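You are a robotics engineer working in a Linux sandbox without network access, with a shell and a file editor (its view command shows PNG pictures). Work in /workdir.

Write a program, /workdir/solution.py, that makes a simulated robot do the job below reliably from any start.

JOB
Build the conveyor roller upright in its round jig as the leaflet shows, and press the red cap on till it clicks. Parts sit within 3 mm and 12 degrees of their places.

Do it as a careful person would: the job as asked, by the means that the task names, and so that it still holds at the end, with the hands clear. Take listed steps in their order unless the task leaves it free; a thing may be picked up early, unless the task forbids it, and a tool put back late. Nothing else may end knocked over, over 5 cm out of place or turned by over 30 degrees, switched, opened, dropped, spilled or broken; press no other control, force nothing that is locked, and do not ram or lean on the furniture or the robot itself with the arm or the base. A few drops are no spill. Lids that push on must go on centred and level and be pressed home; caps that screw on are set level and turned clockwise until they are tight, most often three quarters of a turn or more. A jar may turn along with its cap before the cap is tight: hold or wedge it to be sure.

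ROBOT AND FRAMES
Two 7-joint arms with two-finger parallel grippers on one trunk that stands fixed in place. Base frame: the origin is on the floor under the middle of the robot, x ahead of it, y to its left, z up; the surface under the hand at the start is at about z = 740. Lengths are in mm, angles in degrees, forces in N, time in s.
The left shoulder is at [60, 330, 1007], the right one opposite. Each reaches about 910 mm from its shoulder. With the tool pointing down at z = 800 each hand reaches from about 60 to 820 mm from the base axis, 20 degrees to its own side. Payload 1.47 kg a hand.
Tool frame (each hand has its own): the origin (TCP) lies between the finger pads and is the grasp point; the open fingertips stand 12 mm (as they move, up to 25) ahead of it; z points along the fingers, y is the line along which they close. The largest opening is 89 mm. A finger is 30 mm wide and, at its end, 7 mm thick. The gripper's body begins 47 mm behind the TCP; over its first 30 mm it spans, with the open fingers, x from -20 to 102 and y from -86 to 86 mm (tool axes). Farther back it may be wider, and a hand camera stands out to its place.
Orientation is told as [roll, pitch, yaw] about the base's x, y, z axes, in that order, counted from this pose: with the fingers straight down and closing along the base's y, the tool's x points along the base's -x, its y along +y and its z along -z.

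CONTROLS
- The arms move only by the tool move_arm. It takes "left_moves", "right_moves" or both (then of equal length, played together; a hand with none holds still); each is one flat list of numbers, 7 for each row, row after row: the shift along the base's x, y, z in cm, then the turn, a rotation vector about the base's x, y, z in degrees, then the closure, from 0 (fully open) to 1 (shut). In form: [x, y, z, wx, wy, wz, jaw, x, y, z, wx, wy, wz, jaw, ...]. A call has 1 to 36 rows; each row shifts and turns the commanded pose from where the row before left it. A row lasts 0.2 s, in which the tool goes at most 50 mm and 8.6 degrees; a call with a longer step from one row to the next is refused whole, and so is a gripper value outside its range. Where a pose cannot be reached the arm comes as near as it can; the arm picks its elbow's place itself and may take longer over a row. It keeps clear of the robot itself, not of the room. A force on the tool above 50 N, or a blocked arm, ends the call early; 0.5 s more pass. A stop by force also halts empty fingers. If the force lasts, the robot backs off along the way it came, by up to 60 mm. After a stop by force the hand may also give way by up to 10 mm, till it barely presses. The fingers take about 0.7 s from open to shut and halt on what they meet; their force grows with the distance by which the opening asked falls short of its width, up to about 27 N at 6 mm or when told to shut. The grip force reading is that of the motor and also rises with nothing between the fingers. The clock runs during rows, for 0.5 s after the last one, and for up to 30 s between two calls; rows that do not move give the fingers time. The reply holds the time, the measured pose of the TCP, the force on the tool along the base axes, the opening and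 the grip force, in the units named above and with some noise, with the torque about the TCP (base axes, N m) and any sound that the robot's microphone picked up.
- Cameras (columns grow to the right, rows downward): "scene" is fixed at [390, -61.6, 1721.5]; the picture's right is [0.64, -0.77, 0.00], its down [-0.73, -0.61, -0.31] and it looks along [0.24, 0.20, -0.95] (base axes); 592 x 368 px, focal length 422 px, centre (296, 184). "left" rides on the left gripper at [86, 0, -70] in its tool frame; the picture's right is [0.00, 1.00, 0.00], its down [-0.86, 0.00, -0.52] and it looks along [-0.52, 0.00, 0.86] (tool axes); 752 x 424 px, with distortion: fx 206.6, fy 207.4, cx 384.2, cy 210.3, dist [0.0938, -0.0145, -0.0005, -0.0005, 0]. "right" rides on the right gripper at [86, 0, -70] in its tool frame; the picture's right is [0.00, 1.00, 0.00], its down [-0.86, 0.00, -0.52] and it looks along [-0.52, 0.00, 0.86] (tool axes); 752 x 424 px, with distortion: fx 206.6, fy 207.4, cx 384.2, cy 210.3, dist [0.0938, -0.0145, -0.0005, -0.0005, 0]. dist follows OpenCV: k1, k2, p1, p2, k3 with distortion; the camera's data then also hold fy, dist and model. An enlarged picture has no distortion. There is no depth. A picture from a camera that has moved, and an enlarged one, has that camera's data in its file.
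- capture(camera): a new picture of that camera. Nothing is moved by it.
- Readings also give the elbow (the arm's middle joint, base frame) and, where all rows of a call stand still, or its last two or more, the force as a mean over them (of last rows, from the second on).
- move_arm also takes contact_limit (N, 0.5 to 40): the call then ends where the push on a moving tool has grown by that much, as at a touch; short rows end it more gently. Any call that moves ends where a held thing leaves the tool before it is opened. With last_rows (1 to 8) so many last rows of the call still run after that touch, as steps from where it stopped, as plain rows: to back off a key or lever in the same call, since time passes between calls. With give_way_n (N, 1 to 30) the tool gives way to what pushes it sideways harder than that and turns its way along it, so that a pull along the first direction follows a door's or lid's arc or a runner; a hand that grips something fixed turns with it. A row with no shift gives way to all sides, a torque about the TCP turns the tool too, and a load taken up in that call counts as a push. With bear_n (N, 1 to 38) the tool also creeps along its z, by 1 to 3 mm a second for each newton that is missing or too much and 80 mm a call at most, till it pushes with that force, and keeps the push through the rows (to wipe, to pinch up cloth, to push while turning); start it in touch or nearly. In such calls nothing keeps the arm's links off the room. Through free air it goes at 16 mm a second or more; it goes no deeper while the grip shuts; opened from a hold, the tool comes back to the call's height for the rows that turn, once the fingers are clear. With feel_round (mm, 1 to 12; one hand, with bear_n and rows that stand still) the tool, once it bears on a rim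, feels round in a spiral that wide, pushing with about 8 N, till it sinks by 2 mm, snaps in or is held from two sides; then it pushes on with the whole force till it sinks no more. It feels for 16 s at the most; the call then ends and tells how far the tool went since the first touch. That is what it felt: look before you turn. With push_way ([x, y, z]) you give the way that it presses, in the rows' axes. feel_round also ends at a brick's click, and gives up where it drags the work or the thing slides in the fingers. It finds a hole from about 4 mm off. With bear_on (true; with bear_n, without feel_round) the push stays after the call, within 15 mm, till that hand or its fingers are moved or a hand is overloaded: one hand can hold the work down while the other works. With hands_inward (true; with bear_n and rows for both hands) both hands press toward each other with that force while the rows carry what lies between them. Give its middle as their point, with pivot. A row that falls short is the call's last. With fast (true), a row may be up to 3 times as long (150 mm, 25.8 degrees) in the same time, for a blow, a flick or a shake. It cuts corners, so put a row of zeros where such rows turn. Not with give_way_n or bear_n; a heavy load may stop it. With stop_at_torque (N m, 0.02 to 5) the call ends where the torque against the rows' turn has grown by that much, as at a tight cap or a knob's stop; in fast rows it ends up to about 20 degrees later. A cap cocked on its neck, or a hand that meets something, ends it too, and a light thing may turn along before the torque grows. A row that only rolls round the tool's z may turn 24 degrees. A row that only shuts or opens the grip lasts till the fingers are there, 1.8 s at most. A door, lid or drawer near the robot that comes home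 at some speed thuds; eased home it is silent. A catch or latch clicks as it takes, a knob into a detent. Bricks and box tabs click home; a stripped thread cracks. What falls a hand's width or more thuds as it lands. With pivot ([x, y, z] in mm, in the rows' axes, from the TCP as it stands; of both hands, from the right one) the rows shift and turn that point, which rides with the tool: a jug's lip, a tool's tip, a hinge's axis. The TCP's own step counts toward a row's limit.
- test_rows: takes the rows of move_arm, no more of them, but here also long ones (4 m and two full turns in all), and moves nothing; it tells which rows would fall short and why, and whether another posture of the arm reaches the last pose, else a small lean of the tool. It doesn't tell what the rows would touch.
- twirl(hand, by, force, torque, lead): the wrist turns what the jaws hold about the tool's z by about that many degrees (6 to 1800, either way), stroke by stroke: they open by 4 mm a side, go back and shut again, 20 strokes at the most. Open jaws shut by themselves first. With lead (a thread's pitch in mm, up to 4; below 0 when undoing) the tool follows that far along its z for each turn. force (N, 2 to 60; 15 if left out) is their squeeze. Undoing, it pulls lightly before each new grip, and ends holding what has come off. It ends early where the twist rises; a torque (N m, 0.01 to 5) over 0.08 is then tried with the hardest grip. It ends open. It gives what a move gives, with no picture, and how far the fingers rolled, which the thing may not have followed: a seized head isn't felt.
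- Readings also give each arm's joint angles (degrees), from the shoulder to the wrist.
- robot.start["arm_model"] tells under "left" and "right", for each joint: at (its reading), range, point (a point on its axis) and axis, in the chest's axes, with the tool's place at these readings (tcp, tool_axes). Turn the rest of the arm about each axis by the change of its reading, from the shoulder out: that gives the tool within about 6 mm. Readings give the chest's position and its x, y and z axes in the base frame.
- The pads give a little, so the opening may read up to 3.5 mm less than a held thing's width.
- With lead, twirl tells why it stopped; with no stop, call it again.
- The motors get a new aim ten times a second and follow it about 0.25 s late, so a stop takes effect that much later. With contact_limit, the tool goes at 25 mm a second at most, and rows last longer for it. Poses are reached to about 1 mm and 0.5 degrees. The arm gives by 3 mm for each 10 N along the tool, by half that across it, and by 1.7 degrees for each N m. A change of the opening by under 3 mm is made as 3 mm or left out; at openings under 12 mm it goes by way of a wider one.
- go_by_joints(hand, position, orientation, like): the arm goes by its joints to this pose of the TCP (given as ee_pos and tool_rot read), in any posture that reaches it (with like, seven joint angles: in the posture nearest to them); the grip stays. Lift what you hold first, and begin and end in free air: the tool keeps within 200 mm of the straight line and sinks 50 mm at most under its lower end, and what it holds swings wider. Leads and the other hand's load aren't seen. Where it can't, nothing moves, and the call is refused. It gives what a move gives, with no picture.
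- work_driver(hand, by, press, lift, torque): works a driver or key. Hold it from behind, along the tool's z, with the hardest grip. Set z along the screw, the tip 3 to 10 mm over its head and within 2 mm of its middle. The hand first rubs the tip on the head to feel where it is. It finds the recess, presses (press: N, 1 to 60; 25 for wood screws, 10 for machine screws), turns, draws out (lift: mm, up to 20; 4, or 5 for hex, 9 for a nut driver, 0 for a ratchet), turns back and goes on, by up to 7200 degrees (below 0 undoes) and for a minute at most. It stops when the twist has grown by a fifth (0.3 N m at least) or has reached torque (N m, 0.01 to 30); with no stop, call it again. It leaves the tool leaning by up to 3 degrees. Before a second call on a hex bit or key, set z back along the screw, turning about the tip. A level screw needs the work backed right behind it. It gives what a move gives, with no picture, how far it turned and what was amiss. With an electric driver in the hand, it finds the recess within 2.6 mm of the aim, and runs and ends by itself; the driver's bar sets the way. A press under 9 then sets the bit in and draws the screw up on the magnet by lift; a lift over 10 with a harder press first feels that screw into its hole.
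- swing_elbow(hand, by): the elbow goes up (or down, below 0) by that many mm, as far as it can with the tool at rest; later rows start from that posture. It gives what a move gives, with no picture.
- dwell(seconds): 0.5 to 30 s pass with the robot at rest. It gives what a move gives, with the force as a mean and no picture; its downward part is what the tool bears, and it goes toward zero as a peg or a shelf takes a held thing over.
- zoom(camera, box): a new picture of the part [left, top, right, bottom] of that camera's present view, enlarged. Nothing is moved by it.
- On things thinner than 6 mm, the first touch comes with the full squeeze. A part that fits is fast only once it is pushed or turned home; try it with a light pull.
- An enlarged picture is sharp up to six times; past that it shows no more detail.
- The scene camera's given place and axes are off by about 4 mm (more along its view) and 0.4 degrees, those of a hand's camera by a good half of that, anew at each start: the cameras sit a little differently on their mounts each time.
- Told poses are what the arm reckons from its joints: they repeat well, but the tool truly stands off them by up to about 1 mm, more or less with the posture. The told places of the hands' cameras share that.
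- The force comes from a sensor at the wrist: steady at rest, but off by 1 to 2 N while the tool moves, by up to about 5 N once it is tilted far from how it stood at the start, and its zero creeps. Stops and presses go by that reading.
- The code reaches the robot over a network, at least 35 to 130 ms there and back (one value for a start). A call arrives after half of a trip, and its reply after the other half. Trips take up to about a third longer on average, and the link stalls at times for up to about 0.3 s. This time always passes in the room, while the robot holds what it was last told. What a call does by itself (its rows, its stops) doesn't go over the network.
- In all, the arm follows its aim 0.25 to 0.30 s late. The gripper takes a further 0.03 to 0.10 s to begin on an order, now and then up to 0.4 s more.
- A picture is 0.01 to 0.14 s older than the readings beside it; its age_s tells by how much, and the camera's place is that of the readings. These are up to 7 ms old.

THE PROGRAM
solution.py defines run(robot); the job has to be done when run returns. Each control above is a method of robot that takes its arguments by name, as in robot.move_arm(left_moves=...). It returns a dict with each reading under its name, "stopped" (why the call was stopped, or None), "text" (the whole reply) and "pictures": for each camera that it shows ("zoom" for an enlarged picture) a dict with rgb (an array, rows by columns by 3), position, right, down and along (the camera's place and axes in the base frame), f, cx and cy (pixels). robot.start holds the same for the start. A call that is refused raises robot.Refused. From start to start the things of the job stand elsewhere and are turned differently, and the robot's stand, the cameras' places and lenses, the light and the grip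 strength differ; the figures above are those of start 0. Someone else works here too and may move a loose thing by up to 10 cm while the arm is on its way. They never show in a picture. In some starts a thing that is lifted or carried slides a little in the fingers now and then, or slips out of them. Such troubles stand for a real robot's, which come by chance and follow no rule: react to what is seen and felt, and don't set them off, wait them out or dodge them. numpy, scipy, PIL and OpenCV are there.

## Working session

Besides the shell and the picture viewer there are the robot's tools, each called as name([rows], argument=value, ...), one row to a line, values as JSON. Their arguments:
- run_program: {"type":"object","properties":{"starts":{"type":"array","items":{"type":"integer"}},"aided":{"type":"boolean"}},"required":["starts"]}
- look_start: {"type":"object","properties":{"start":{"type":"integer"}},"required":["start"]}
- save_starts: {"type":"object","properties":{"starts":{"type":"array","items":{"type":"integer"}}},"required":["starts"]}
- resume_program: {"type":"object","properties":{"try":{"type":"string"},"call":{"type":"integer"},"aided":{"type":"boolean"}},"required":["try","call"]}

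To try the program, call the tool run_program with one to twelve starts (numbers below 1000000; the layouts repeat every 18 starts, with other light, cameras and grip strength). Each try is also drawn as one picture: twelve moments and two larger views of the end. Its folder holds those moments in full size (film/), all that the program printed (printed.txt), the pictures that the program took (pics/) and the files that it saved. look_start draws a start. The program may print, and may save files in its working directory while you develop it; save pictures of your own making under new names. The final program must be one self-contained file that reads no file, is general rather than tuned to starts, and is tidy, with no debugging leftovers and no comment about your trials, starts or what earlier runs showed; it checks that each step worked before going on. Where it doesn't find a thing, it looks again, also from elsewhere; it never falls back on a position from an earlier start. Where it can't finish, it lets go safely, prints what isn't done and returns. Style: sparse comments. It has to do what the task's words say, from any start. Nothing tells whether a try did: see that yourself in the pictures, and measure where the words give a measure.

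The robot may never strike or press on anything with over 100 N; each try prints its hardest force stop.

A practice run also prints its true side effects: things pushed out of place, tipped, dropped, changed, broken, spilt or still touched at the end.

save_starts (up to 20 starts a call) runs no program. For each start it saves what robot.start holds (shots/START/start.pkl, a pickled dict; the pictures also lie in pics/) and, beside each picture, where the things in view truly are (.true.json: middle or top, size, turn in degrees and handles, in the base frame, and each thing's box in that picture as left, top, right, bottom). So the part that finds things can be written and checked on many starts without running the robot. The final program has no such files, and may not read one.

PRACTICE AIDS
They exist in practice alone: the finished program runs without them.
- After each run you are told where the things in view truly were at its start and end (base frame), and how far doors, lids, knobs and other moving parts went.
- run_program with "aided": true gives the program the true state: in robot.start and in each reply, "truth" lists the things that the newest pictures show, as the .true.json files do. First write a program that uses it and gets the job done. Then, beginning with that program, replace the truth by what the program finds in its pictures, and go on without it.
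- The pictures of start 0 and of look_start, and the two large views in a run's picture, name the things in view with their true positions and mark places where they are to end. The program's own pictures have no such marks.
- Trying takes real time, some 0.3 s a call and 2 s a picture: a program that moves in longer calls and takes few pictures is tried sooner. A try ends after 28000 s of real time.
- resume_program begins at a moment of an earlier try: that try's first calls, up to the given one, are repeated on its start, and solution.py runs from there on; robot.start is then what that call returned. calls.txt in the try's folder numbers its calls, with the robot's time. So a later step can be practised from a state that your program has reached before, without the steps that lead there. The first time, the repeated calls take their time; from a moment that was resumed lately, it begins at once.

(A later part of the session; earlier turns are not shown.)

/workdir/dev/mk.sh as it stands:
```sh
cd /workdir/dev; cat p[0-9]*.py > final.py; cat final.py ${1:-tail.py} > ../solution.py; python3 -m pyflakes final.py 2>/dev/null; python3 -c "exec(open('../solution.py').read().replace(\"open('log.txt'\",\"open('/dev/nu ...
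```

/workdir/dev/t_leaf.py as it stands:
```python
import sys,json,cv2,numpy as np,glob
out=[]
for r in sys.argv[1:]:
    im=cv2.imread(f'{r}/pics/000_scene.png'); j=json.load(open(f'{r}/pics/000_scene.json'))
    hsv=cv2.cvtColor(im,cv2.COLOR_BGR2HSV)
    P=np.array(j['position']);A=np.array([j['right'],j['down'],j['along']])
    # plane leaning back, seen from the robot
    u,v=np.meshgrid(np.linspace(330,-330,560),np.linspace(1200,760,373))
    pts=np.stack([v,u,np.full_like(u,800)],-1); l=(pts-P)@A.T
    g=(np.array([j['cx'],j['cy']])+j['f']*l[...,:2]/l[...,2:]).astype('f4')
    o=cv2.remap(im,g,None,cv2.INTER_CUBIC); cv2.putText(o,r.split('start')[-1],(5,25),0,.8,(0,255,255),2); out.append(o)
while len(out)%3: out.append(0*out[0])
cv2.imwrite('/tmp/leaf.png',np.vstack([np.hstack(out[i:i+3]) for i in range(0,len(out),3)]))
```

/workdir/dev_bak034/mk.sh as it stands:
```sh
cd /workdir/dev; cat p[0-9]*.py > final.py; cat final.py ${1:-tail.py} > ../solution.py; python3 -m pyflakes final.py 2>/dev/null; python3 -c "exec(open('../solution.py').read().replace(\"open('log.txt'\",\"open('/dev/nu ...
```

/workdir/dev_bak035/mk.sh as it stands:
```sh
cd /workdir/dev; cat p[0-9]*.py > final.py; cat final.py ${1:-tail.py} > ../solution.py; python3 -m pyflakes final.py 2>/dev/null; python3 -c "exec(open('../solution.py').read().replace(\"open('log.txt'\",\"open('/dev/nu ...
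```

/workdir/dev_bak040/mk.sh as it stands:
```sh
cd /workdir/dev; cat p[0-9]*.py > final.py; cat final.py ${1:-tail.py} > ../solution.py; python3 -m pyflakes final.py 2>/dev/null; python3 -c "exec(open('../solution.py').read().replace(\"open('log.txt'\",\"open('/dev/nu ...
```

```bash
cd /workdir && python3 dev/t_leaf.py runs/041_start13 runs/041_start14 runs/041_start15 runs/041_start16 runs/041_start17; cat > dev/t_sheet.py <<'E'
import sys,glob,cv2,numpy as np,re
r,a,b=sys.argv[1],int(sys.argv[2]),int(sys.argv[3])
fs=sorted(glob.glob(f'{r}/pics/*zoom*.png')) or sorted(glob.glob(f'{r}/pics/*.png'))
out=[]
for f in fs[a:b]:
    o=cv2.resize(cv2.imread(f),(376,212),interpolation=cv2.INTER_AREA); cv2.putText(o,f.split('/')[-1][:-4],(4,18),0,.55,(0,255,255),2); out.append(o)
while len(out)%4: out.append(0*out[0])
cv2.imwrite(sys.argv[4],np.vstack([np.hstack(out[i:i+4]) for i in range(0,len(out),4)])); print(len(fs))
E
python3 dev/t_sheet.py runs/041_start14 20 40 /tmp/s14.png; python3 dev/t_sheet.py runs/041_start16 0 3 /tmp/x.png; grep zoom runs/041_start16/calls.txt | awk '{printf "%d:%s/%d ", NR, $1, $2}'
```

```text
79
92
1:11/17 2:12/17 3:17/22 4:25/32 5:33/42 6:41/51 7:44/55 8:48/77 9:52/88 10:60/109 11:64/117 12:65/117 13:67/120 14:77/138 15:84/150 16:90/160 17:94/170 18:103/185 19:105/189 20:106/190 21:112/197 22:123/223 23:126/228 24:129/232 25:138/246 26:141/252 27:142/252 28:153/279 29:156/285 30:161/296 31:170/310 32:177/323 33:181/330 34:184/336 35:188/343 36:191/350 37:195/361 38:204/376 39:206/380 40:207/382 41:213/388 42:228/417 43:232/425 44:235/429 45:244/444 46:246/447 47:247/448 48:260/473 49:264/479 50:268/488 51:277/502 52:279/509 53:280/510 54:289/529 55:293/534 56:296/539 57:299/545 58:302/552 59:306/559 60:315/573 61:317/578 62:318/579 63:323/585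 64:334/607 65:337/613 66:340/617 67:349/631 68:351/636 69:352/636 70:358/643 71:369/663 72:372/669 73:375/673 74:384/687 75:392/699 76:396/705 77:399/709 78:403/716 79:407/724 80:408/725 81:412/735 82:421/749 83:424/755 84:425/756 85:438/776 86:441/781 87:444/787 88:453/801 89:456/806 90:457/807 91:471/826 92:482/846 
```

View /tmp/s14.png

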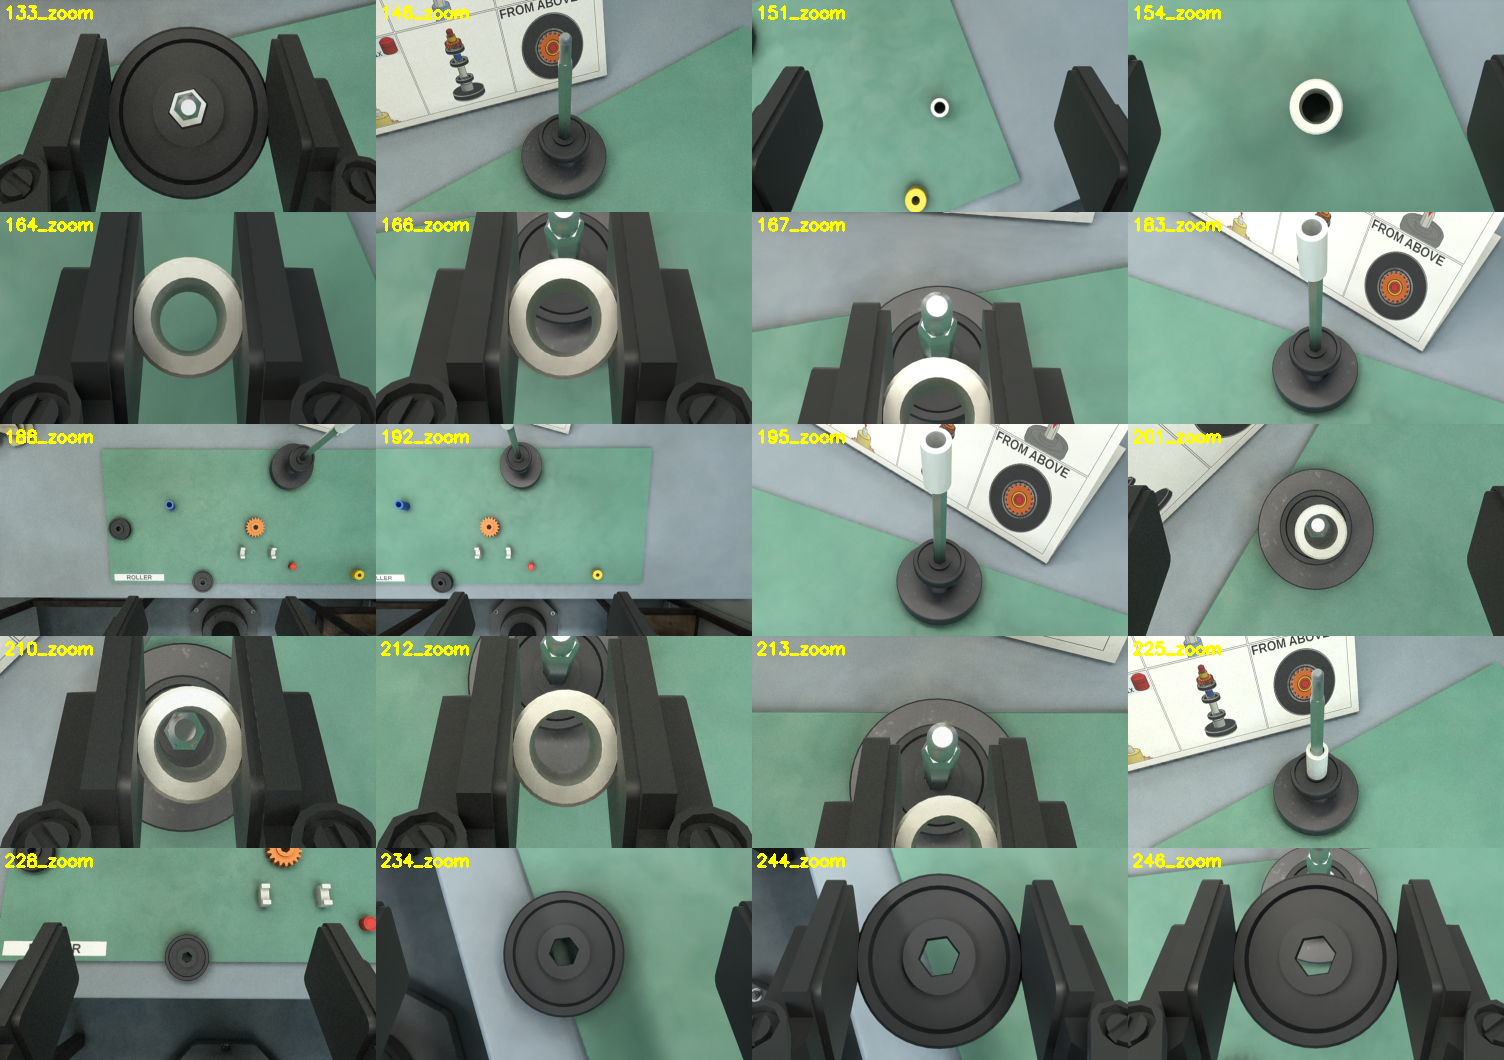

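View /tmp/leaf.png

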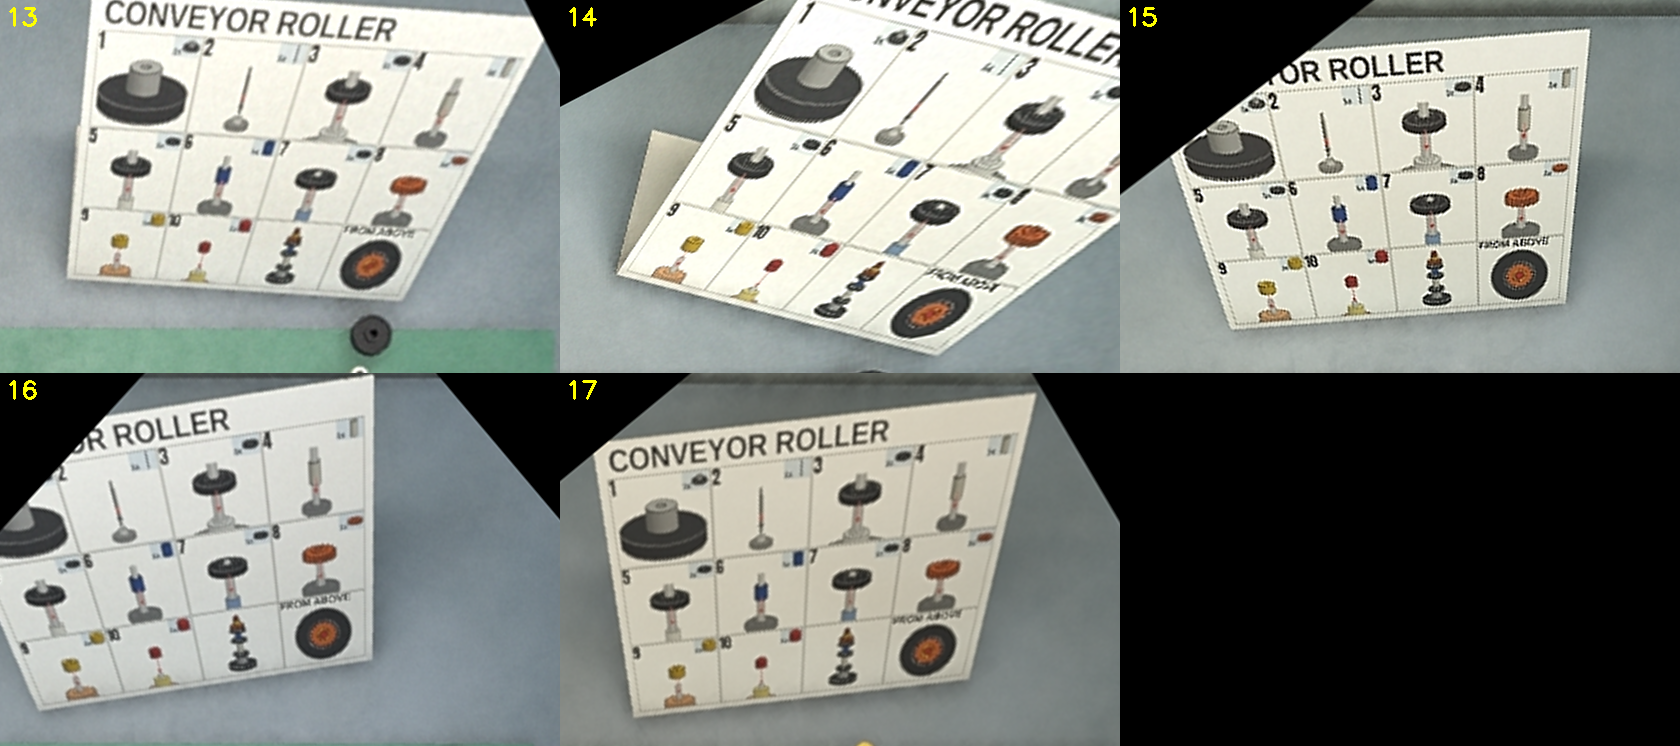

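```bash
cd /workdir && python3 dev/t_sheet.py runs/041_start16 27 59 /tmp/s16.png
```

```text
92
```

View /tmp/s16.png

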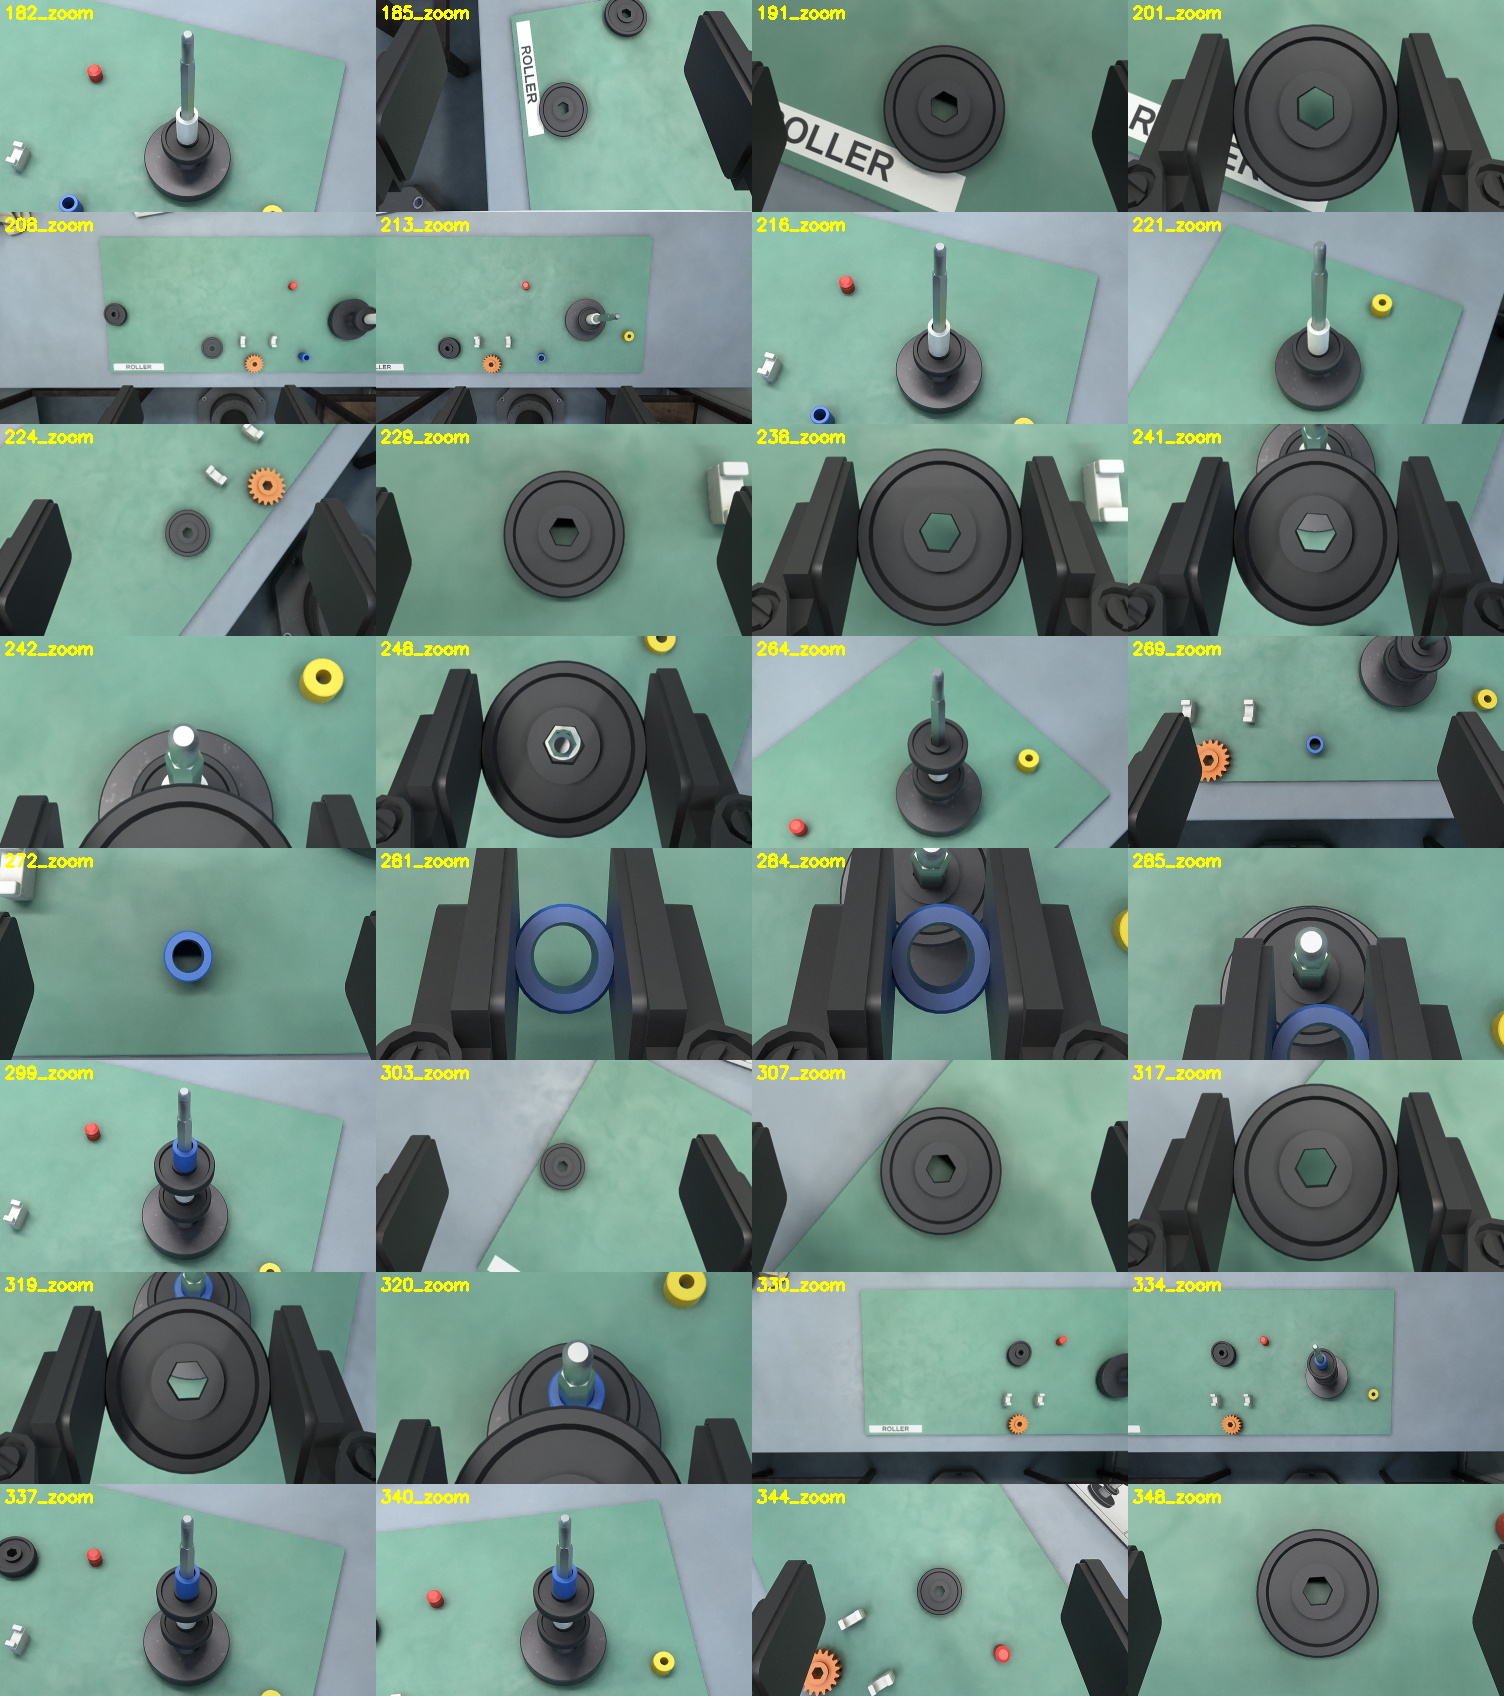

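```bash
cd /workdir && cp solution.py /workdir/dev/verified_041.py && sh dev/mk.sh
```

```text
(no output)
```

run_program(starts=[16,26,27,28,29,30,31,32,33,34,35], aided=true)

```text
start 16: the program ran to its end; ended at 651 s after 373 calls; force stops 0; side effects: none; picture: runs/042_start16/film.png
truly, at the start (base frame, mm): round roller jig middle [598.0, -167.0, 766.0], turned -125.0 degrees; six-sided roller shaft middle [550.0, 39.0, 767.0], turned -61.0 degrees; black conveyor wheel middle [487.0, 128.0, 753.0], turned -141.0 degrees; long white spacer middle [747.0, -215.0, 764.0], turned 136.0 degrees; black conveyor wheel middle [520.0, 278.0, 753.0], turned 112.0 degrees; short blue spacer middle [514.0, -69.0, 757.0], turned 129.0 degrees; black conveyor wheel middle [611.0, 363.0, 753.0], turned -17.0 degrees; orange drive gear middle [498.0, 46.0, 754.0], turned 121.0 degrees; yellow bearing bush middle [562.0, -267.0, 753.0], turned -89.0 degrees; red retaining cap middle [672.0, -35.0, 753.0], turned -13.0 degrees; roller kit board middle [625.0, 40.0, 754.0], turned -90.0 degrees
truly, at the end (base frame, mm): round roller jig middle [598.0, -167.0, 766.0], turned -125.0 degrees; six-sided roller shaft middle [598.0, -167.0, 847.0], turned -75.0 degrees; black conveyor wheel middle [598.0, -167.0, 798.0], turned 166.0 degrees; long white spacer middle [598.0, -167.0, 823.0], turned 86.0 degrees; black conveyor wheel middle [598.0, -167.0, 848.0], turned 47.0 degrees; short blue spacer middle [598.0, -167.0, 866.0], turned 119.0 degrees; black conveyor wheel middle [598.0, -167.0, 884.0], turned -130.0 degrees; orange drive gear middle [599.0, -167.0, 899.0], turned 106.0 degrees; yellow bearing bush middle [598.0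, -167.0, 914.0], turned -78.0 degrees; red retaining cap middle [598.0, -167.0, 929.0], turned -23.0 degrees

start 26: the program ran to its end; ended at 695 s after 415 calls; force stops 0; side effects: none; picture: runs/042_start26/film.png
truly, at the start (base frame, mm): round roller jig middle [794.0, -88.0, 766.0], turned 85.0 degrees; six-sided roller shaft middle [600.0, -11.0, 767.0], turned -135.0 degrees; black conveyor wheel middle [592.0, 216.0, 753.0], turned -113.0 degrees; long white spacer middle [741.0, -270.0, 764.0], turned 9.0 degrees; black conveyor wheel middle [678.0, 108.0, 753.0], turned 77.0 degrees; short blue spacer middle [542.0, 61.0, 757.0], turned 145.0 degrees; black conveyor wheel middle [680.0, 270.0, 753.0], turned -23.0 degrees; orange drive gear middle [516.0, -172.0, 751.0], turned -63.0 degrees; yellow bearing bush middle [606.0, -138.0, 753.0], turned 42.0 degrees; red retaining cap middle [705.0, -211.0, 753.0], turned -64.0 degrees; blue resist-coated plate middle [222.0, 610.0, 1052.0], turned -90.0 degrees; roller kit board middle [675.0, -10.0, 754.0], turned -90.0 degrees
truly, at the end (base frame, mm): round roller jig middle [794.0, -88.0, 766.0], turned 85.0 degrees; six-sided roller shaft middle [794.0, -88.0, 847.0], turned 12.0 degrees; black conveyor wheel middle [795.0, -88.0, 848.0], turned -168.0 degrees; long white spacer middle [795.0, -88.0, 823.0], turned 31.0 degrees; black conveyor wheel middle [795.0, -88.0, 798.0], turned 70.0 degrees; short blue spacer middle [795.0, -88.0, 866.0], turned 137.0 degrees; black conveyor wheel middle [795.0, -88.0, 884.0], turned -47.0 degrees; orange drive gear middle [795.0, -88.0, 899.0], turned -49.0 degrees; yellow bearing bush middle [795.0, -88.0, 914.0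], turned 42.0 degrees; red retaining cap middle [794.0, -88.0, 929.0], turned -54.0 degrees; plate cassette middle [140.0, 610.0, 979.0], turned -90.0 degrees

start 27: the program ran to its end; ended at 636 s after 381 calls; force stops 0; side effects: none; picture: runs/042_start27/film.png
truly, at the start (base frame, mm): round roller jig middle [679.0, 332.0, 766.0], turned -165.0 degrees; six-sided roller shaft middle [600.0, 40.0, 767.0], turned -87.0 degrees; black conveyor wheel middle [658.0, 212.0, 753.0], turned 28.0 degrees; long white spacer middle [662.0, 138.0, 764.0], turned 103.0 degrees; black conveyor wheel middle [510.0, -32.0, 749.0], turned 1.0 degrees; short blue spacer middle [505.0, -202.0, 749.0], turned -88.0 degrees; black conveyor wheel middle [580.0, 292.0, 753.0], turned 83.0 degrees; orange drive gear middle [718.0, 13.0, 754.0], turned 59.0 degrees; yellow bearing bush middle [728.0, 101.0, 753.0], turned 11.0 degrees; red retaining cap middle [817.0, -64.0, 753.0], turned -147.0 degrees; blue resist-coated plate middle [222.0, 660.0, 1052.0], turned -90.0 degrees; blue resist-coated plate middle [192.0, 660.0, 1052.0], turned -90.0 degrees; blue resist-coated plate middle [162.0, 660.0, 1052.0], turned -90.0 degrees; plate cassette middle [140.0, 660.0, 979.0], turned -90.0 degrees; roller kit board middle [675.0, 40.0, 754.0], turned -90.0 degrees
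truly, at the end (base frame, mm): round roller jig middle [679.0, 332.0, 766.0], turned -166.0 degrees; six-sided roller shaft middle [679.0, 332.0, 847.0], turned 20.0 degrees; black conveyor wheel middle [679.0, 332.0, 848.0], turned 20.0 degrees; long white spacer middle [679.0, 332.0, 823.0], turned 128.0 degrees; black conveyor wheel middle [679.0, 332.0, 884.0], turned 80.0 degrees; short blue spacer middle [679.0, 332.0, 866.0], turned 25.0 degrees; black conveyor wheel middle [679.0, 332.0, 798.0], turned 84.0 degrees; orange drive gear middle [679.0, 332.0, 899.0], turned 81.0 degrees; yellow bearing bush middle [679.0, 332.0, 914.0], turned 30.0 degrees; red retaining cap middle [679.0, 332.0, 929.0], turned -87.0 degrees; blue resist-coated plate middle [222.0, 660.0, 1052.0], turned -90.0 degrees; blue resist-coated plate middle [192.0, 660.0, 1052.0], turned -90.0 degrees; blue resist-coated plate middle [162.0, 660.0, 1052.0], turned -90.0 degrees; plate cassette middle [140.0, 660.0, 979.0], turned -90.0 degrees

start 28: the program ran to its end; ended at 742 s after 420 calls; force stops 0; side effects: none; picture: runs/042_start28/film.png
truly, at the start (base frame, mm): round roller jig middle [575.0, 197.0, 766.0], turned -14.0 degrees; six-sided roller shaft middle [600.0, -11.0, 767.0], turned -53.0 degrees; black conveyor wheel middle [542.0, 85.0, 753.0], turned -55.0 degrees; long white spacer middle [572.0, -138.0, 764.0], turned 59.0 degrees; black conveyor wheel middle [700.0, 68.0, 753.0], turned 169.0 degrees; short blue spacer middle [615.0, -230.0, 757.0], turned 146.0 degrees; black conveyor wheel middle [538.0, -4.0, 753.0], turned 104.0 degrees; orange drive gear middle [520.0, -196.0, 753.0], turned 148.0 degrees; yellow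 bearing bush middle [684.0, -303.0, 753.0], turned 126.0 degrees; red retaining cap middle [842.0, -85.0, 748.0], turned 96.0 degrees; roller kit board middle [675.0, -10.0, 754.0], turned -90.0 degrees
truly, at the end (base frame, mm): round roller jig middle [575.0, 197.0, 766.0], turned -14.0 degrees; six-sided roller shaft middle [575.0, 197.0, 847.0], turned 10.0 degrees; black conveyor wheel middle [575.0, 197.0, 798.0], turned -50.0 degrees; long white spacer middle [575.0, 196.0, 823.0], turned 140.0 degrees; black conveyor wheel middle [575.0, 197.0, 848.0], turned -112.0 degrees; short blue spacer middle [575.0, 197.0, 866.0], turned -124.0 degrees; black conveyor wheel middle [575.0, 197.0, 884.0], turned 131.0 degrees; orange drive gear middle [575.0, 197.0, 899.0], turned 129.0 degrees; yellow bearing bush middle [576.0, 197.0, 914.0], turned -125.0 degrees; red retaining cap middle [575.0, 197.0, 929.0], turned 145.0 degrees

start 29: the program ran to its end; ended at 633 s after 380 calls; force stops 0; side effects: none; picture: runs/042_start29/film.png
truly, at the start (base frame, mm): round roller jig middle [706.0, -92.0, 766.0], turned 31.0 degrees; six-sided roller shaft middle [600.0, -11.0, 767.0], turned -102.0 degrees; black conveyor wheel middle [649.0, 156.0, 753.0], turned -16.0 degrees; long white spacer middle [591.0, -240.0, 764.0], turned -157.0 degrees; black conveyor wheel middle [685.0, 303.0, 753.0], turned 78.0 degrees; short blue spacer middle [820.0, -33.0, 757.0], turned 94.0 degrees; black conveyor wheel middle [730.0, 74.0, 753.0], turned -49.0 degrees; orange drive gear middle [762.0, -284.0, 754.0], turned 147.0 degrees; yellow bearing bush middle [550.0, -288.0, 753.0], turned -164.0 degrees; red retaining cap middle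 [634.0, -202.0, 753.0], turned 105.0 degrees; roller kit board middle [675.0, -10.0, 754.0], turned -90.0 degrees
truly, at the end (base frame, mm): round roller jig middle [706.0, -92.0, 766.0], turned 31.0 degrees; six-sided roller shaft middle [706.0, -92.0, 847.0], turned -3.0 degrees; black conveyor wheel middle [706.0, -92.0, 848.0], turned -62.0 degrees; long white spacer middle [706.0, -92.0, 823.0], turned -146.0 degrees; black conveyor wheel middle [707.0, -92.0, 884.0], turned 57.0 degrees; short blue spacer middle [707.0, -92.0, 866.0], turned 104.0 degrees; black conveyor wheel middle [706.0, -92.0, 798.0], turned -57.0 degrees; orange drive gear middle [706.0, -92.0, 899.0], turned -175.0 degrees; yellow bearing bush middle [706.0, -92.0, 914.0], turned -153.0 degrees; red retaining cap middle [706.0, -92.0, 929.0], turned 106.0 degrees

start 30: the program ran to its end; ended at 1534 s after 888 calls; force stops 0; side effects: none; picture: runs/042_start30/film.png
truly, at the start (base frame, mm): round roller jig middle [676.0, -54.0, 766.0], turned -90.0 degrees; six-sided roller shaft middle [600.0, 39.0, 767.0], turned -80.0 degrees; black conveyor wheel middle [593.0, 238.0, 753.0], turned 93.0 degrees; long white spacer middle [537.0, 119.0, 764.0], turned -14.0 degrees; black conveyor wheel middle [522.0, 197.0, 752.0], turned -97.0 degrees; short blue spacer middle [713.0, -264.0, 757.0], turned 25.0 degrees; black conveyor wheel middle [519.0, 55.0, 752.0], turned 149.0 degrees; orange drive gear middle [521.0, -113.0, 753.0], turned 161.0 degrees; yellow bearing bush middle [666.0, 126.0, 753.0], turned -59.0 degrees; red retaining cap middle [727.0, -179.0, 753.0], turned -73.0 degrees; blue resist-coated plate middle [192.0, 660.0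, 1052.0], turned -90.0 degrees; blue resist-coated plate middle [162.0, 660.0, 1052.0], turned -90.0 degrees
truly, at the end (base frame, mm): round roller jig middle [676.0, -54.0, 766.0], turned -90.0 degrees; six-sided roller shaft middle [676.0, -54.0, 847.0], turned -12.0 degrees; black conveyor wheel middle [676.0, -54.0, 884.0], turned 47.0 degrees; long white spacer middle [677.0, -53.0, 823.0], turned -14.0 degrees; black conveyor wheel middle [676.0, -54.0, 848.0], turned -72.0 degrees; short blue spacer middle [677.0, -54.0, 866.0], turned 45.0 degrees; black conveyor wheel middle [676.0, -54.0, 798.0], turned 169.0 degrees; orange drive gear middle [677.0, -54.0, 899.0], turned 169.0 degrees; yellow bearing bush middle [677.0, -54.0, 914.0], turned -70.0 degrees; red retaining cap middle [676.0, -54.0, 929.0], turned -48.0 degrees; plate cassette middle [140.0, 660.0, 979.0], turned -90.0 degrees
Setback: the right hand was stopped: stopped in row 6 (right hand): the held thing left the tool; the commanded pose is now the measured one.
Setback: the shaft's tip is not where it was.
Setback: the shaft's tip is not where it was.
Setback: the shaft's tip is not where it was.
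Setback: the shaft's tip is not where it was.
Setback: the left hand was stopped: stopped in row 6 (left hand): the held thing left the tool; the commanded pose is now the measured one.
Setback: the shaft's tip is not where it was.
Setback: the shaft's tip is not where it was.
Setback: the shaft's tip is not where it was.
Setback: the shaft's tip is not where it was.

start 31: the program ran to its end; ended at 634 s after 368 calls; force stops 0; side effects: none; picture: runs/042_start31/film.png
truly, at the start (base frame, mm): round roller jig middle [671.0, 37.0, 766.0], turned -84.0 degrees; six-sided roller shaft middle [600.0, -11.0, 767.0], turned -84.0 degrees; black conveyor wheel middle [814.0, -127.0, 753.0], turned -109.0 degrees; long white spacer middle [756.0, -101.0, 764.0], turned -71.0 degrees; black conveyor wheel middle [529.0, 42.0, 753.0], turned -31.0 degrees; short blue spacer middle [685.0, -96.0, 757.0], turned 88.0 degrees; black conveyor wheel middle [720.0, 296.0, 753.0], turned 102.0 degrees; orange drive gear middle [608.0, -276.0, 754.0], turned 135.0 degrees; yellow bearing bush middle [649.0, -160.0, 753.0], turned 127.0 degrees; red retaining cap middle [696.0, -174.0, 753.0], turned -11.0 degrees; roller kit board middle [675.0, -10.0, 754.0], turned -90.0 degrees
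truly, at the end (base frame, mm): round roller jig middle [671.0, 37.0, 766.0], turned -84.0 degrees; six-sided roller shaft middle [671.0, 37.0, 847.0], turned 1.0 degrees; black conveyor wheel middle [671.0, 37.0, 848.0], turned -119.0 degrees; long white spacer middle [671.0, 37.0, 823.0], turned -62.0 degrees; black conveyor wheel middle [671.0, 37.0, 798.0], turned 2.0 degrees; short blue spacer middle [672.0, 37.0, 866.0], turned 98.0 degrees; black conveyor wheel middle [672.0, 37.0, 884.0], turned 61.0 degrees; orange drive gear middle [672.0, 37.0, 899.0], turned 180.0 degrees; yellow bearing bush middle [671.0, 37.0, 914.0], turned 137.0 degrees; red retaining cap middle [671.0, 37.0, 929.0], turned 7.0 degrees

start 32: the program ran to its end; ended at 712 s after 426 calls; force stops 0; side effects: none; picture: runs/042_start32/film.png
truly, at the start (base frame, mm): round roller jig middle [734.0, -76.0, 766.0], turned -91.0 degrees; six-sided roller shaft middle [550.0, -11.0, 767.0], turned -131.0 degrees; black conveyor wheel middle [576.0, 121.0, 753.0], turned 83.0 degrees; long white spacer middle [576.0, -303.0, 764.0], turned 153.0 degrees; black conveyor wheel middle [480.0, 116.0, 753.0], turned -102.0 degrees; short blue spacer middle [654.0, 188.0, 757.0], turned 81.0 degrees; black conveyor wheel middle [603.0, 306.0, 753.0], turned 176.0 degrees; orange drive gear middle [607.0, -3.0, 754.0], turned -18.0 degrees; yellow bearing bush middle [499.0, -249.0, 753.0], turned -145.0 degrees; red retaining cap middle [518.0, -95.0, 753.0], turned -73.0 degrees; roller kit board middle [625.0, -10.0, 754.0], turned -90.0 degrees
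truly, at the end (base frame, mm): round roller jig middle [734.0, -76.0, 766.0], turned -91.0 degrees; six-sided roller shaft middle [734.0, -76.0, 847.0], turned -1.0 degrees; black conveyor wheel middle [735.0, -76.0, 798.0], turned 59.0 degrees; long white spacer middle [735.0, -76.0, 823.0], turned 163.0 degrees; black conveyor wheel middle [734.0, -77.0, 848.0], turned -180.0 degrees; short blue spacer middle [734.0, -76.0, 866.0], turned 71.0 degrees; black conveyor wheel middle [734.0, -77.0, 884.0], turned 121.0 degrees; orange drive gear middle [735.0, -76.0, 899.0], turned -1.0 degrees; yellow bearing bush middle [735.0, -76.0, 914.0], turned 176.0 degrees; red retaining cap middle [734.0, -76.0, 929.0], turned -75.0 degrees
Setback: the left hand was stopped: stopped in row 5 (left hand): the held thing left the tool; the commanded pose is now the measured one.

start 33: the program ran to its end; ended at 655 s after 366 calls; force stops 0; side effects: none; picture: runs/042_start33/film.png
truly, at the start (base frame, mm): round roller jig middle [655.0, 289.0, 766.0], turned 71.0 degrees; six-sided roller shaft middle [550.0, -11.0, 767.0], turned -95.0 degrees; black conveyor wheel middle [491.0, -99.0, 753.0], turned -176.0 degrees; long white spacer middle [484.0, -253.0, 764.0], turned 130.0 degrees; black conveyor wheel middle [663.0, 42.0, 753.0], turned -173.0 degrees; short blue spacer middle [684.0, -70.0, 757.0], turned -128.0 degrees; black conveyor wheel middle [552.0, 175.0, 753.0], turned 90.0 degrees; orange drive gear middle [548.0, -313.0, 754.0], turned -112.0 degrees; yellow bearing bush middle [520.0, -172.0, 753.0], turned 144.0 degrees; red retaining cap middle [607.0, -303.0, 753.0], turned 52.0 degrees; roller kit board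 middle [625.0, -10.0, 754.0], turned -90.0 degrees
truly, at the end (base frame, mm): round roller jig middle [655.0, 289.0, 766.0], turned 71.0 degrees; six-sided roller shaft middle [655.0, 289.0, 847.0], turned 20.0 degrees; black conveyor wheel middle [655.0, 289.0, 884.0], turned -101.0 degrees; long white spacer middle [656.0, 289.0, 823.0], turned -130.0 degrees; black conveyor wheel middle [656.0, 289.0, 848.0], turned -160.0 degrees; short blue spacer middle [656.0, 289.0, 866.0], turned -108.0 degrees; black conveyor wheel middle [655.0, 289.0, 798.0], turned 80.0 degrees; orange drive gear middle [656.0, 289.0, 899.0], turned -39.0 degrees; yellow bearing bush middle [656.0, 289.0, 914.0], turned -117.0 degrees; red retaining cap middle [655.0, 289.0, 929.0], turned 151.0 degrees

start 34: the program ran to its end; ended at 737 s after 424 calls; force stops 0; side effects: none; picture: runs/042_start34/film.png
truly, at the start (base frame, mm): round roller jig middle [598.0, -167.0, 766.0], turned -125.0 degrees; six-sided roller shaft middle [550.0, 39.0, 767.0], turned -61.0 degrees; black conveyor wheel middle [487.0, 128.0, 753.0], turned -141.0 degrees; long white spacer middle [747.0, -215.0, 764.0], turned 136.0 degrees; black conveyor wheel middle [520.0, 278.0, 753.0], turned 112.0 degrees; short blue spacer middle [514.0, -69.0, 757.0], turned 129.0 degrees; black conveyor wheel middle [611.0, 363.0, 753.0], turned -17.0 degrees; orange drive gear middle [498.0, 46.0, 754.0], turned 121.0 degrees; yellow bearing bush middle [562.0, -267.0, 753.0], turned -89.0 degrees; red retaining cap middle [672.0, -35.0, 753.0], turned -13.0 degrees; roller kit board middle [625.0, 40.0, 754.0], turned -90.0 degrees
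truly, at the end (base frame, mm): round roller jig middle [598.0, -167.0, 766.0], turned -125.0 degrees; six-sided roller shaft middle [598.0, -167.0, 847.0], turned -70.0 degrees; black conveyor wheel middle [598.0, -167.0, 798.0], turned 167.0 degrees; long white spacer middle [598.0, -167.0, 823.0], turned 86.0 degrees; black conveyor wheel middle [599.0, -167.0, 848.0], turned 51.0 degrees; short blue spacer middle [599.0, -167.0, 866.0], turned 120.0 degrees; black conveyor wheel middle [598.0, -167.0, 884.0], turned -68.0 degrees; orange drive gear middle [598.0, -167.0, 899.0], turned 103.0 degrees; yellow bearing bush middle [598.0, -167.0, 914.0], turned -78.0 degrees; red retaining cap middle [598.0, -167.0, 929.0], turned -23.0 degrees
Setback: the shaft's tip is not where it was.

start 35: the program ran to its end; ended at 827 s after 497 calls; force stops 0; side effects: none; picture: runs/042_start35/film.png
truly, at the start (base frame, mm): round roller jig middle [480.0, -244.0, 766.0], turned -95.0 degrees; six-sided roller shaft middle [550.0, -11.0, 767.0], turned -25.0 degrees; black conveyor wheel middle [664.0, -10.0, 753.0], turned -94.0 degrees; long white spacer middle [615.0, -80.0, 764.0], turned -4.0 degrees; black conveyor wheel middle [480.0, 140.0, 753.0], turned -77.0 degrees; short blue spacer middle [632.0, -284.0, 757.0], turned -70.0 degrees; black conveyor wheel middle [587.0, 322.0, 753.0], turned 140.0 degrees; orange drive gear middle [477.0, -17.0, 754.0], turned 162.0 degrees; yellow bearing bush middle [766.0, -41.0, 753.0], turned -64.0 degrees; red retaining cap middle [699.0, -81.0, 753.0], turned -13.0 degrees; roller kit board middle [625.0, -10.0, 754.0], turned -90.0 degrees
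truly, at the end (base frame, mm): round roller jig middle [480.0, -244.0, 766.0], turned -95.0 degrees; six-sided roller shaft middle [480.0, -244.0, 847.0], turned -86.0 degrees; black conveyor wheel middle [480.0, -244.0, 798.0], turned -145.0 degrees; long white spacer middle [480.0, -244.0, 823.0], turned -21.0 degrees; black conveyor wheel middle [480.0, -244.0, 848.0], turned -148.0 degrees; short blue spacer middle [480.0, -244.0, 866.0], turned -112.0 degrees; black conveyor wheel middle [480.0, -244.0, 884.0], turned 30.0 degrees; orange drive gear middle [480.0, -244.0, 899.0], turned 161.0 degrees; yellow bearing bush middle [480.0, -244.0, 914.0], turned -34.0 degrees; red retaining cap middle [480.0, -244.0, 929.0], turned -13.0 degrees; blue resist-coated plate middle [172.0, 610.0, 1052.0], turned -90.0 degrees; blue resist-coated plate middle [142.0, 610.0, 1052.0], turned -90.0 degrees; blue resist-coated plate middle [112.0, 610.0, 1052.0], turned -90.0 degrees; plate cassette middle [90.0, 610.0, 979.0], turned -90.0 degrees
Setback: the jig is not in sight.
Setback: the right hand was stopped: stopped in row 2 (right hand): the held thing left the tool; the commanded pose is now the measured one.
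```

```bash
cd /workdir && cp dev/verified_041.py solution.py; for r in 30 34; do echo == $r; grep -E "measure_tip|measure_jig| thread [R!]| add " runs/042_start$r/log.txt | sed 's/  */ /g; s/Pose//; s/tilt 0.0@0//' | cut -c1-130 | awk '{print}' | grep -B2 -A0 -E "False \(|-> False" | head -40; done; echo; grep -h measure_tip runs/04*_*/log.txt runs/039*/log.txt | grep -o "True.* m [0-9.]*" | awk '{print $NF}' | sort -n | awk '{a[NR]=$1} END{print NR, a[1],a[int(NR*.02)],a[int(NR*.05)],a[int(NR*.1)],a[int(NR*.25)],a[int(NR*.5)]}'; head -20 runs/042_start35/log.txt | cut -c1-160
```

```text
== 30
 547.3 708 add black wheel False
 575.0 733 thread Reach(left [671.0, -52.0, 905.0] az 355 lean 47 cost 3)
 579.7 741 measure_tip -> False ([674.9, -50.2, 930.4]  spin 48.2 m 0.00) v57
--
 619.0 776 measure_jig -> ([676.8, -52.7, 766.6]  spin 0.0 m 0.52) v61
 646.4 803 thread Reach(left [671.0, -52.0, 905.0] az 355 lean 47 cost 3)
 651.8 811 measure_tip -> False ([674.9, -50.2, 930.4]  spin 48.2 m 0.00) v66
--
 691.0 846 measure_jig -> ([676.8, -52.7, 766.6]  spin 0.0 m 0.52) v70
 718.2 872 thread Reach(left [670.0, -53.0, 905.0] az 360 lean 47 cost 5)
 723.7 881 measure_tip -> False ([674.9, -50.2, 930.4]  spin 48.2 m 0.00) v75
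--
 763.1 914 measure_jig -> ([676.8, -52.7, 766.6]  spin 0.0 m 0.52) v79
 795.1 941 thread Reach(left [671.0, -52.0, 906.0] az 350 lean 47 cost 17)
 800.3 948 measure_tip -> False ([674.9, -50.2, 930.5]  spin 48.2 m 0.00) v84
--
 899.6 1030 measure_jig -> ([676.8, -52.7, 766.8]  spin 0.0 m 0.52) v95
 929.3 1057 thread Reach(left [671.0, -52.0, 906.0] az 355 lean 47 cost 1)
 934.8 1065 measure_tip -> False ([674.9, -50.2, 930.7]  spin 48.2 m 0.00) v100
--
 974.4 1098 measure_jig -> ([676.8, -52.7, 766.9]  spin 0.0 m 0.52) v104
1005.4 1126 thread Reach(left [670.0, -52.0, 906.0] az 355 lean 47 cost 2)
1011.1 1133 measure_tip -> False ([674.9, -50.2, 930.6]  spin 48.2 m 0.00) v109
--
1050.3 1166 measure_jig -> ([676.8, -52.7, 766.8]  spin 0.0 m 0.52) v113
1080.2 1194 thread Reach(left [671.0, -52.0, 905.0] az 357 lean 47 cost 2)
1085.5 1201 measure_tip -> False ([674.9, -50.2, 930.7]  spin 48.2 m 0.00) v118
--
1126.2 1236 measure_jig -> ([676.8, -52.7, 766.9]  spin 0.0 m 0.52) v122
1156.1 1264 thread Reach(left [670.0, -52.0, 906.0] az 357 lean 47 cost 2)
1161.6 1272 measure_tip -> False ([674.9, -50.2, 930.6]  spin 48.2 m 0.00) v127
--
1230.9 1335 thread Reach(left [671.0, -52.0, 905.0] az 358 lean 47 cost 3)
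1236.5 1344 measure_tip -> True ([672.6, -53.3, 930.2]  spin 15.5 m 0.22) v136
1244.9 1352 measure_tip -> False ([672.6, -53.3, 930.2]  spin 15.5 m 0.22) v137
== 34
 422.0 616 add black wheel False
 448.7 641 thread Reach(left [597.0, -159.0, 905.0] az 288 lean 47 cost 14)
 454.8 650 measure_tip -> False ([599.7, -162.2, 930.4]  spin 50.0 m 0.00) v46

231 0.22 0.32 0.37 0.40 0.46 0.54
  17.3   14   come_over left [600.3, 160.1, 974.9] R
  23.1   19  calibrate ->  [[-1.2, 0.2, 0.9], [0.0, 0.0, 0.0]]
  23.1   19   come_over right [600.3, -179.9, 974.9] R
  33.1   28  calibrate ->  [[-1.2, 0.2, 0.9], [-2.7, -0.5, 1.7]]
  33.1   28  survey
  33.1   28   come_over left [465.7, 160.1, 1097.3] R
  42.7   35   come_over right [465.7, -179.9, 1097.3] R
  51.7   43  survey !! Setback('the jig is not in sight') 
  51.7   43  free_hands
  60.2   51   come_over left [598.5, 159.4, 974.9] R
  65.9   57  calibrate ->  [[-1.1, 0.2, 0.8], [-2.7, -0.5, 1.7]]
  65.9   57   come_over right [598.5, -180.6, 974.9] R
  76.0   66  calibrate ->  [[-1.1, 0.2, 0.8], [-2.6, -0.5, 1.6]]
  76.0   66  survey
  76.0   66   come_over left [533.9, 99.4, 1067.3] R
  85.8   74   come_over right [533.9, -120.6, 1067.3] R
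  95.5   86   come_over right [444.1, -250.3, 905.9] R
 100.1  281   take_stock ->  board [474.8, -359.9] [776.3, 339.4] 745.7
		shaft Pose([553.4, -34.2, 801.5] tilt 128.3@-101 spin 18.5 m 0.26)
		black wheel Pose([588.4, 319.9, 752.7] tilt 4.4@-95 spin 60.0 m 0.40)
```

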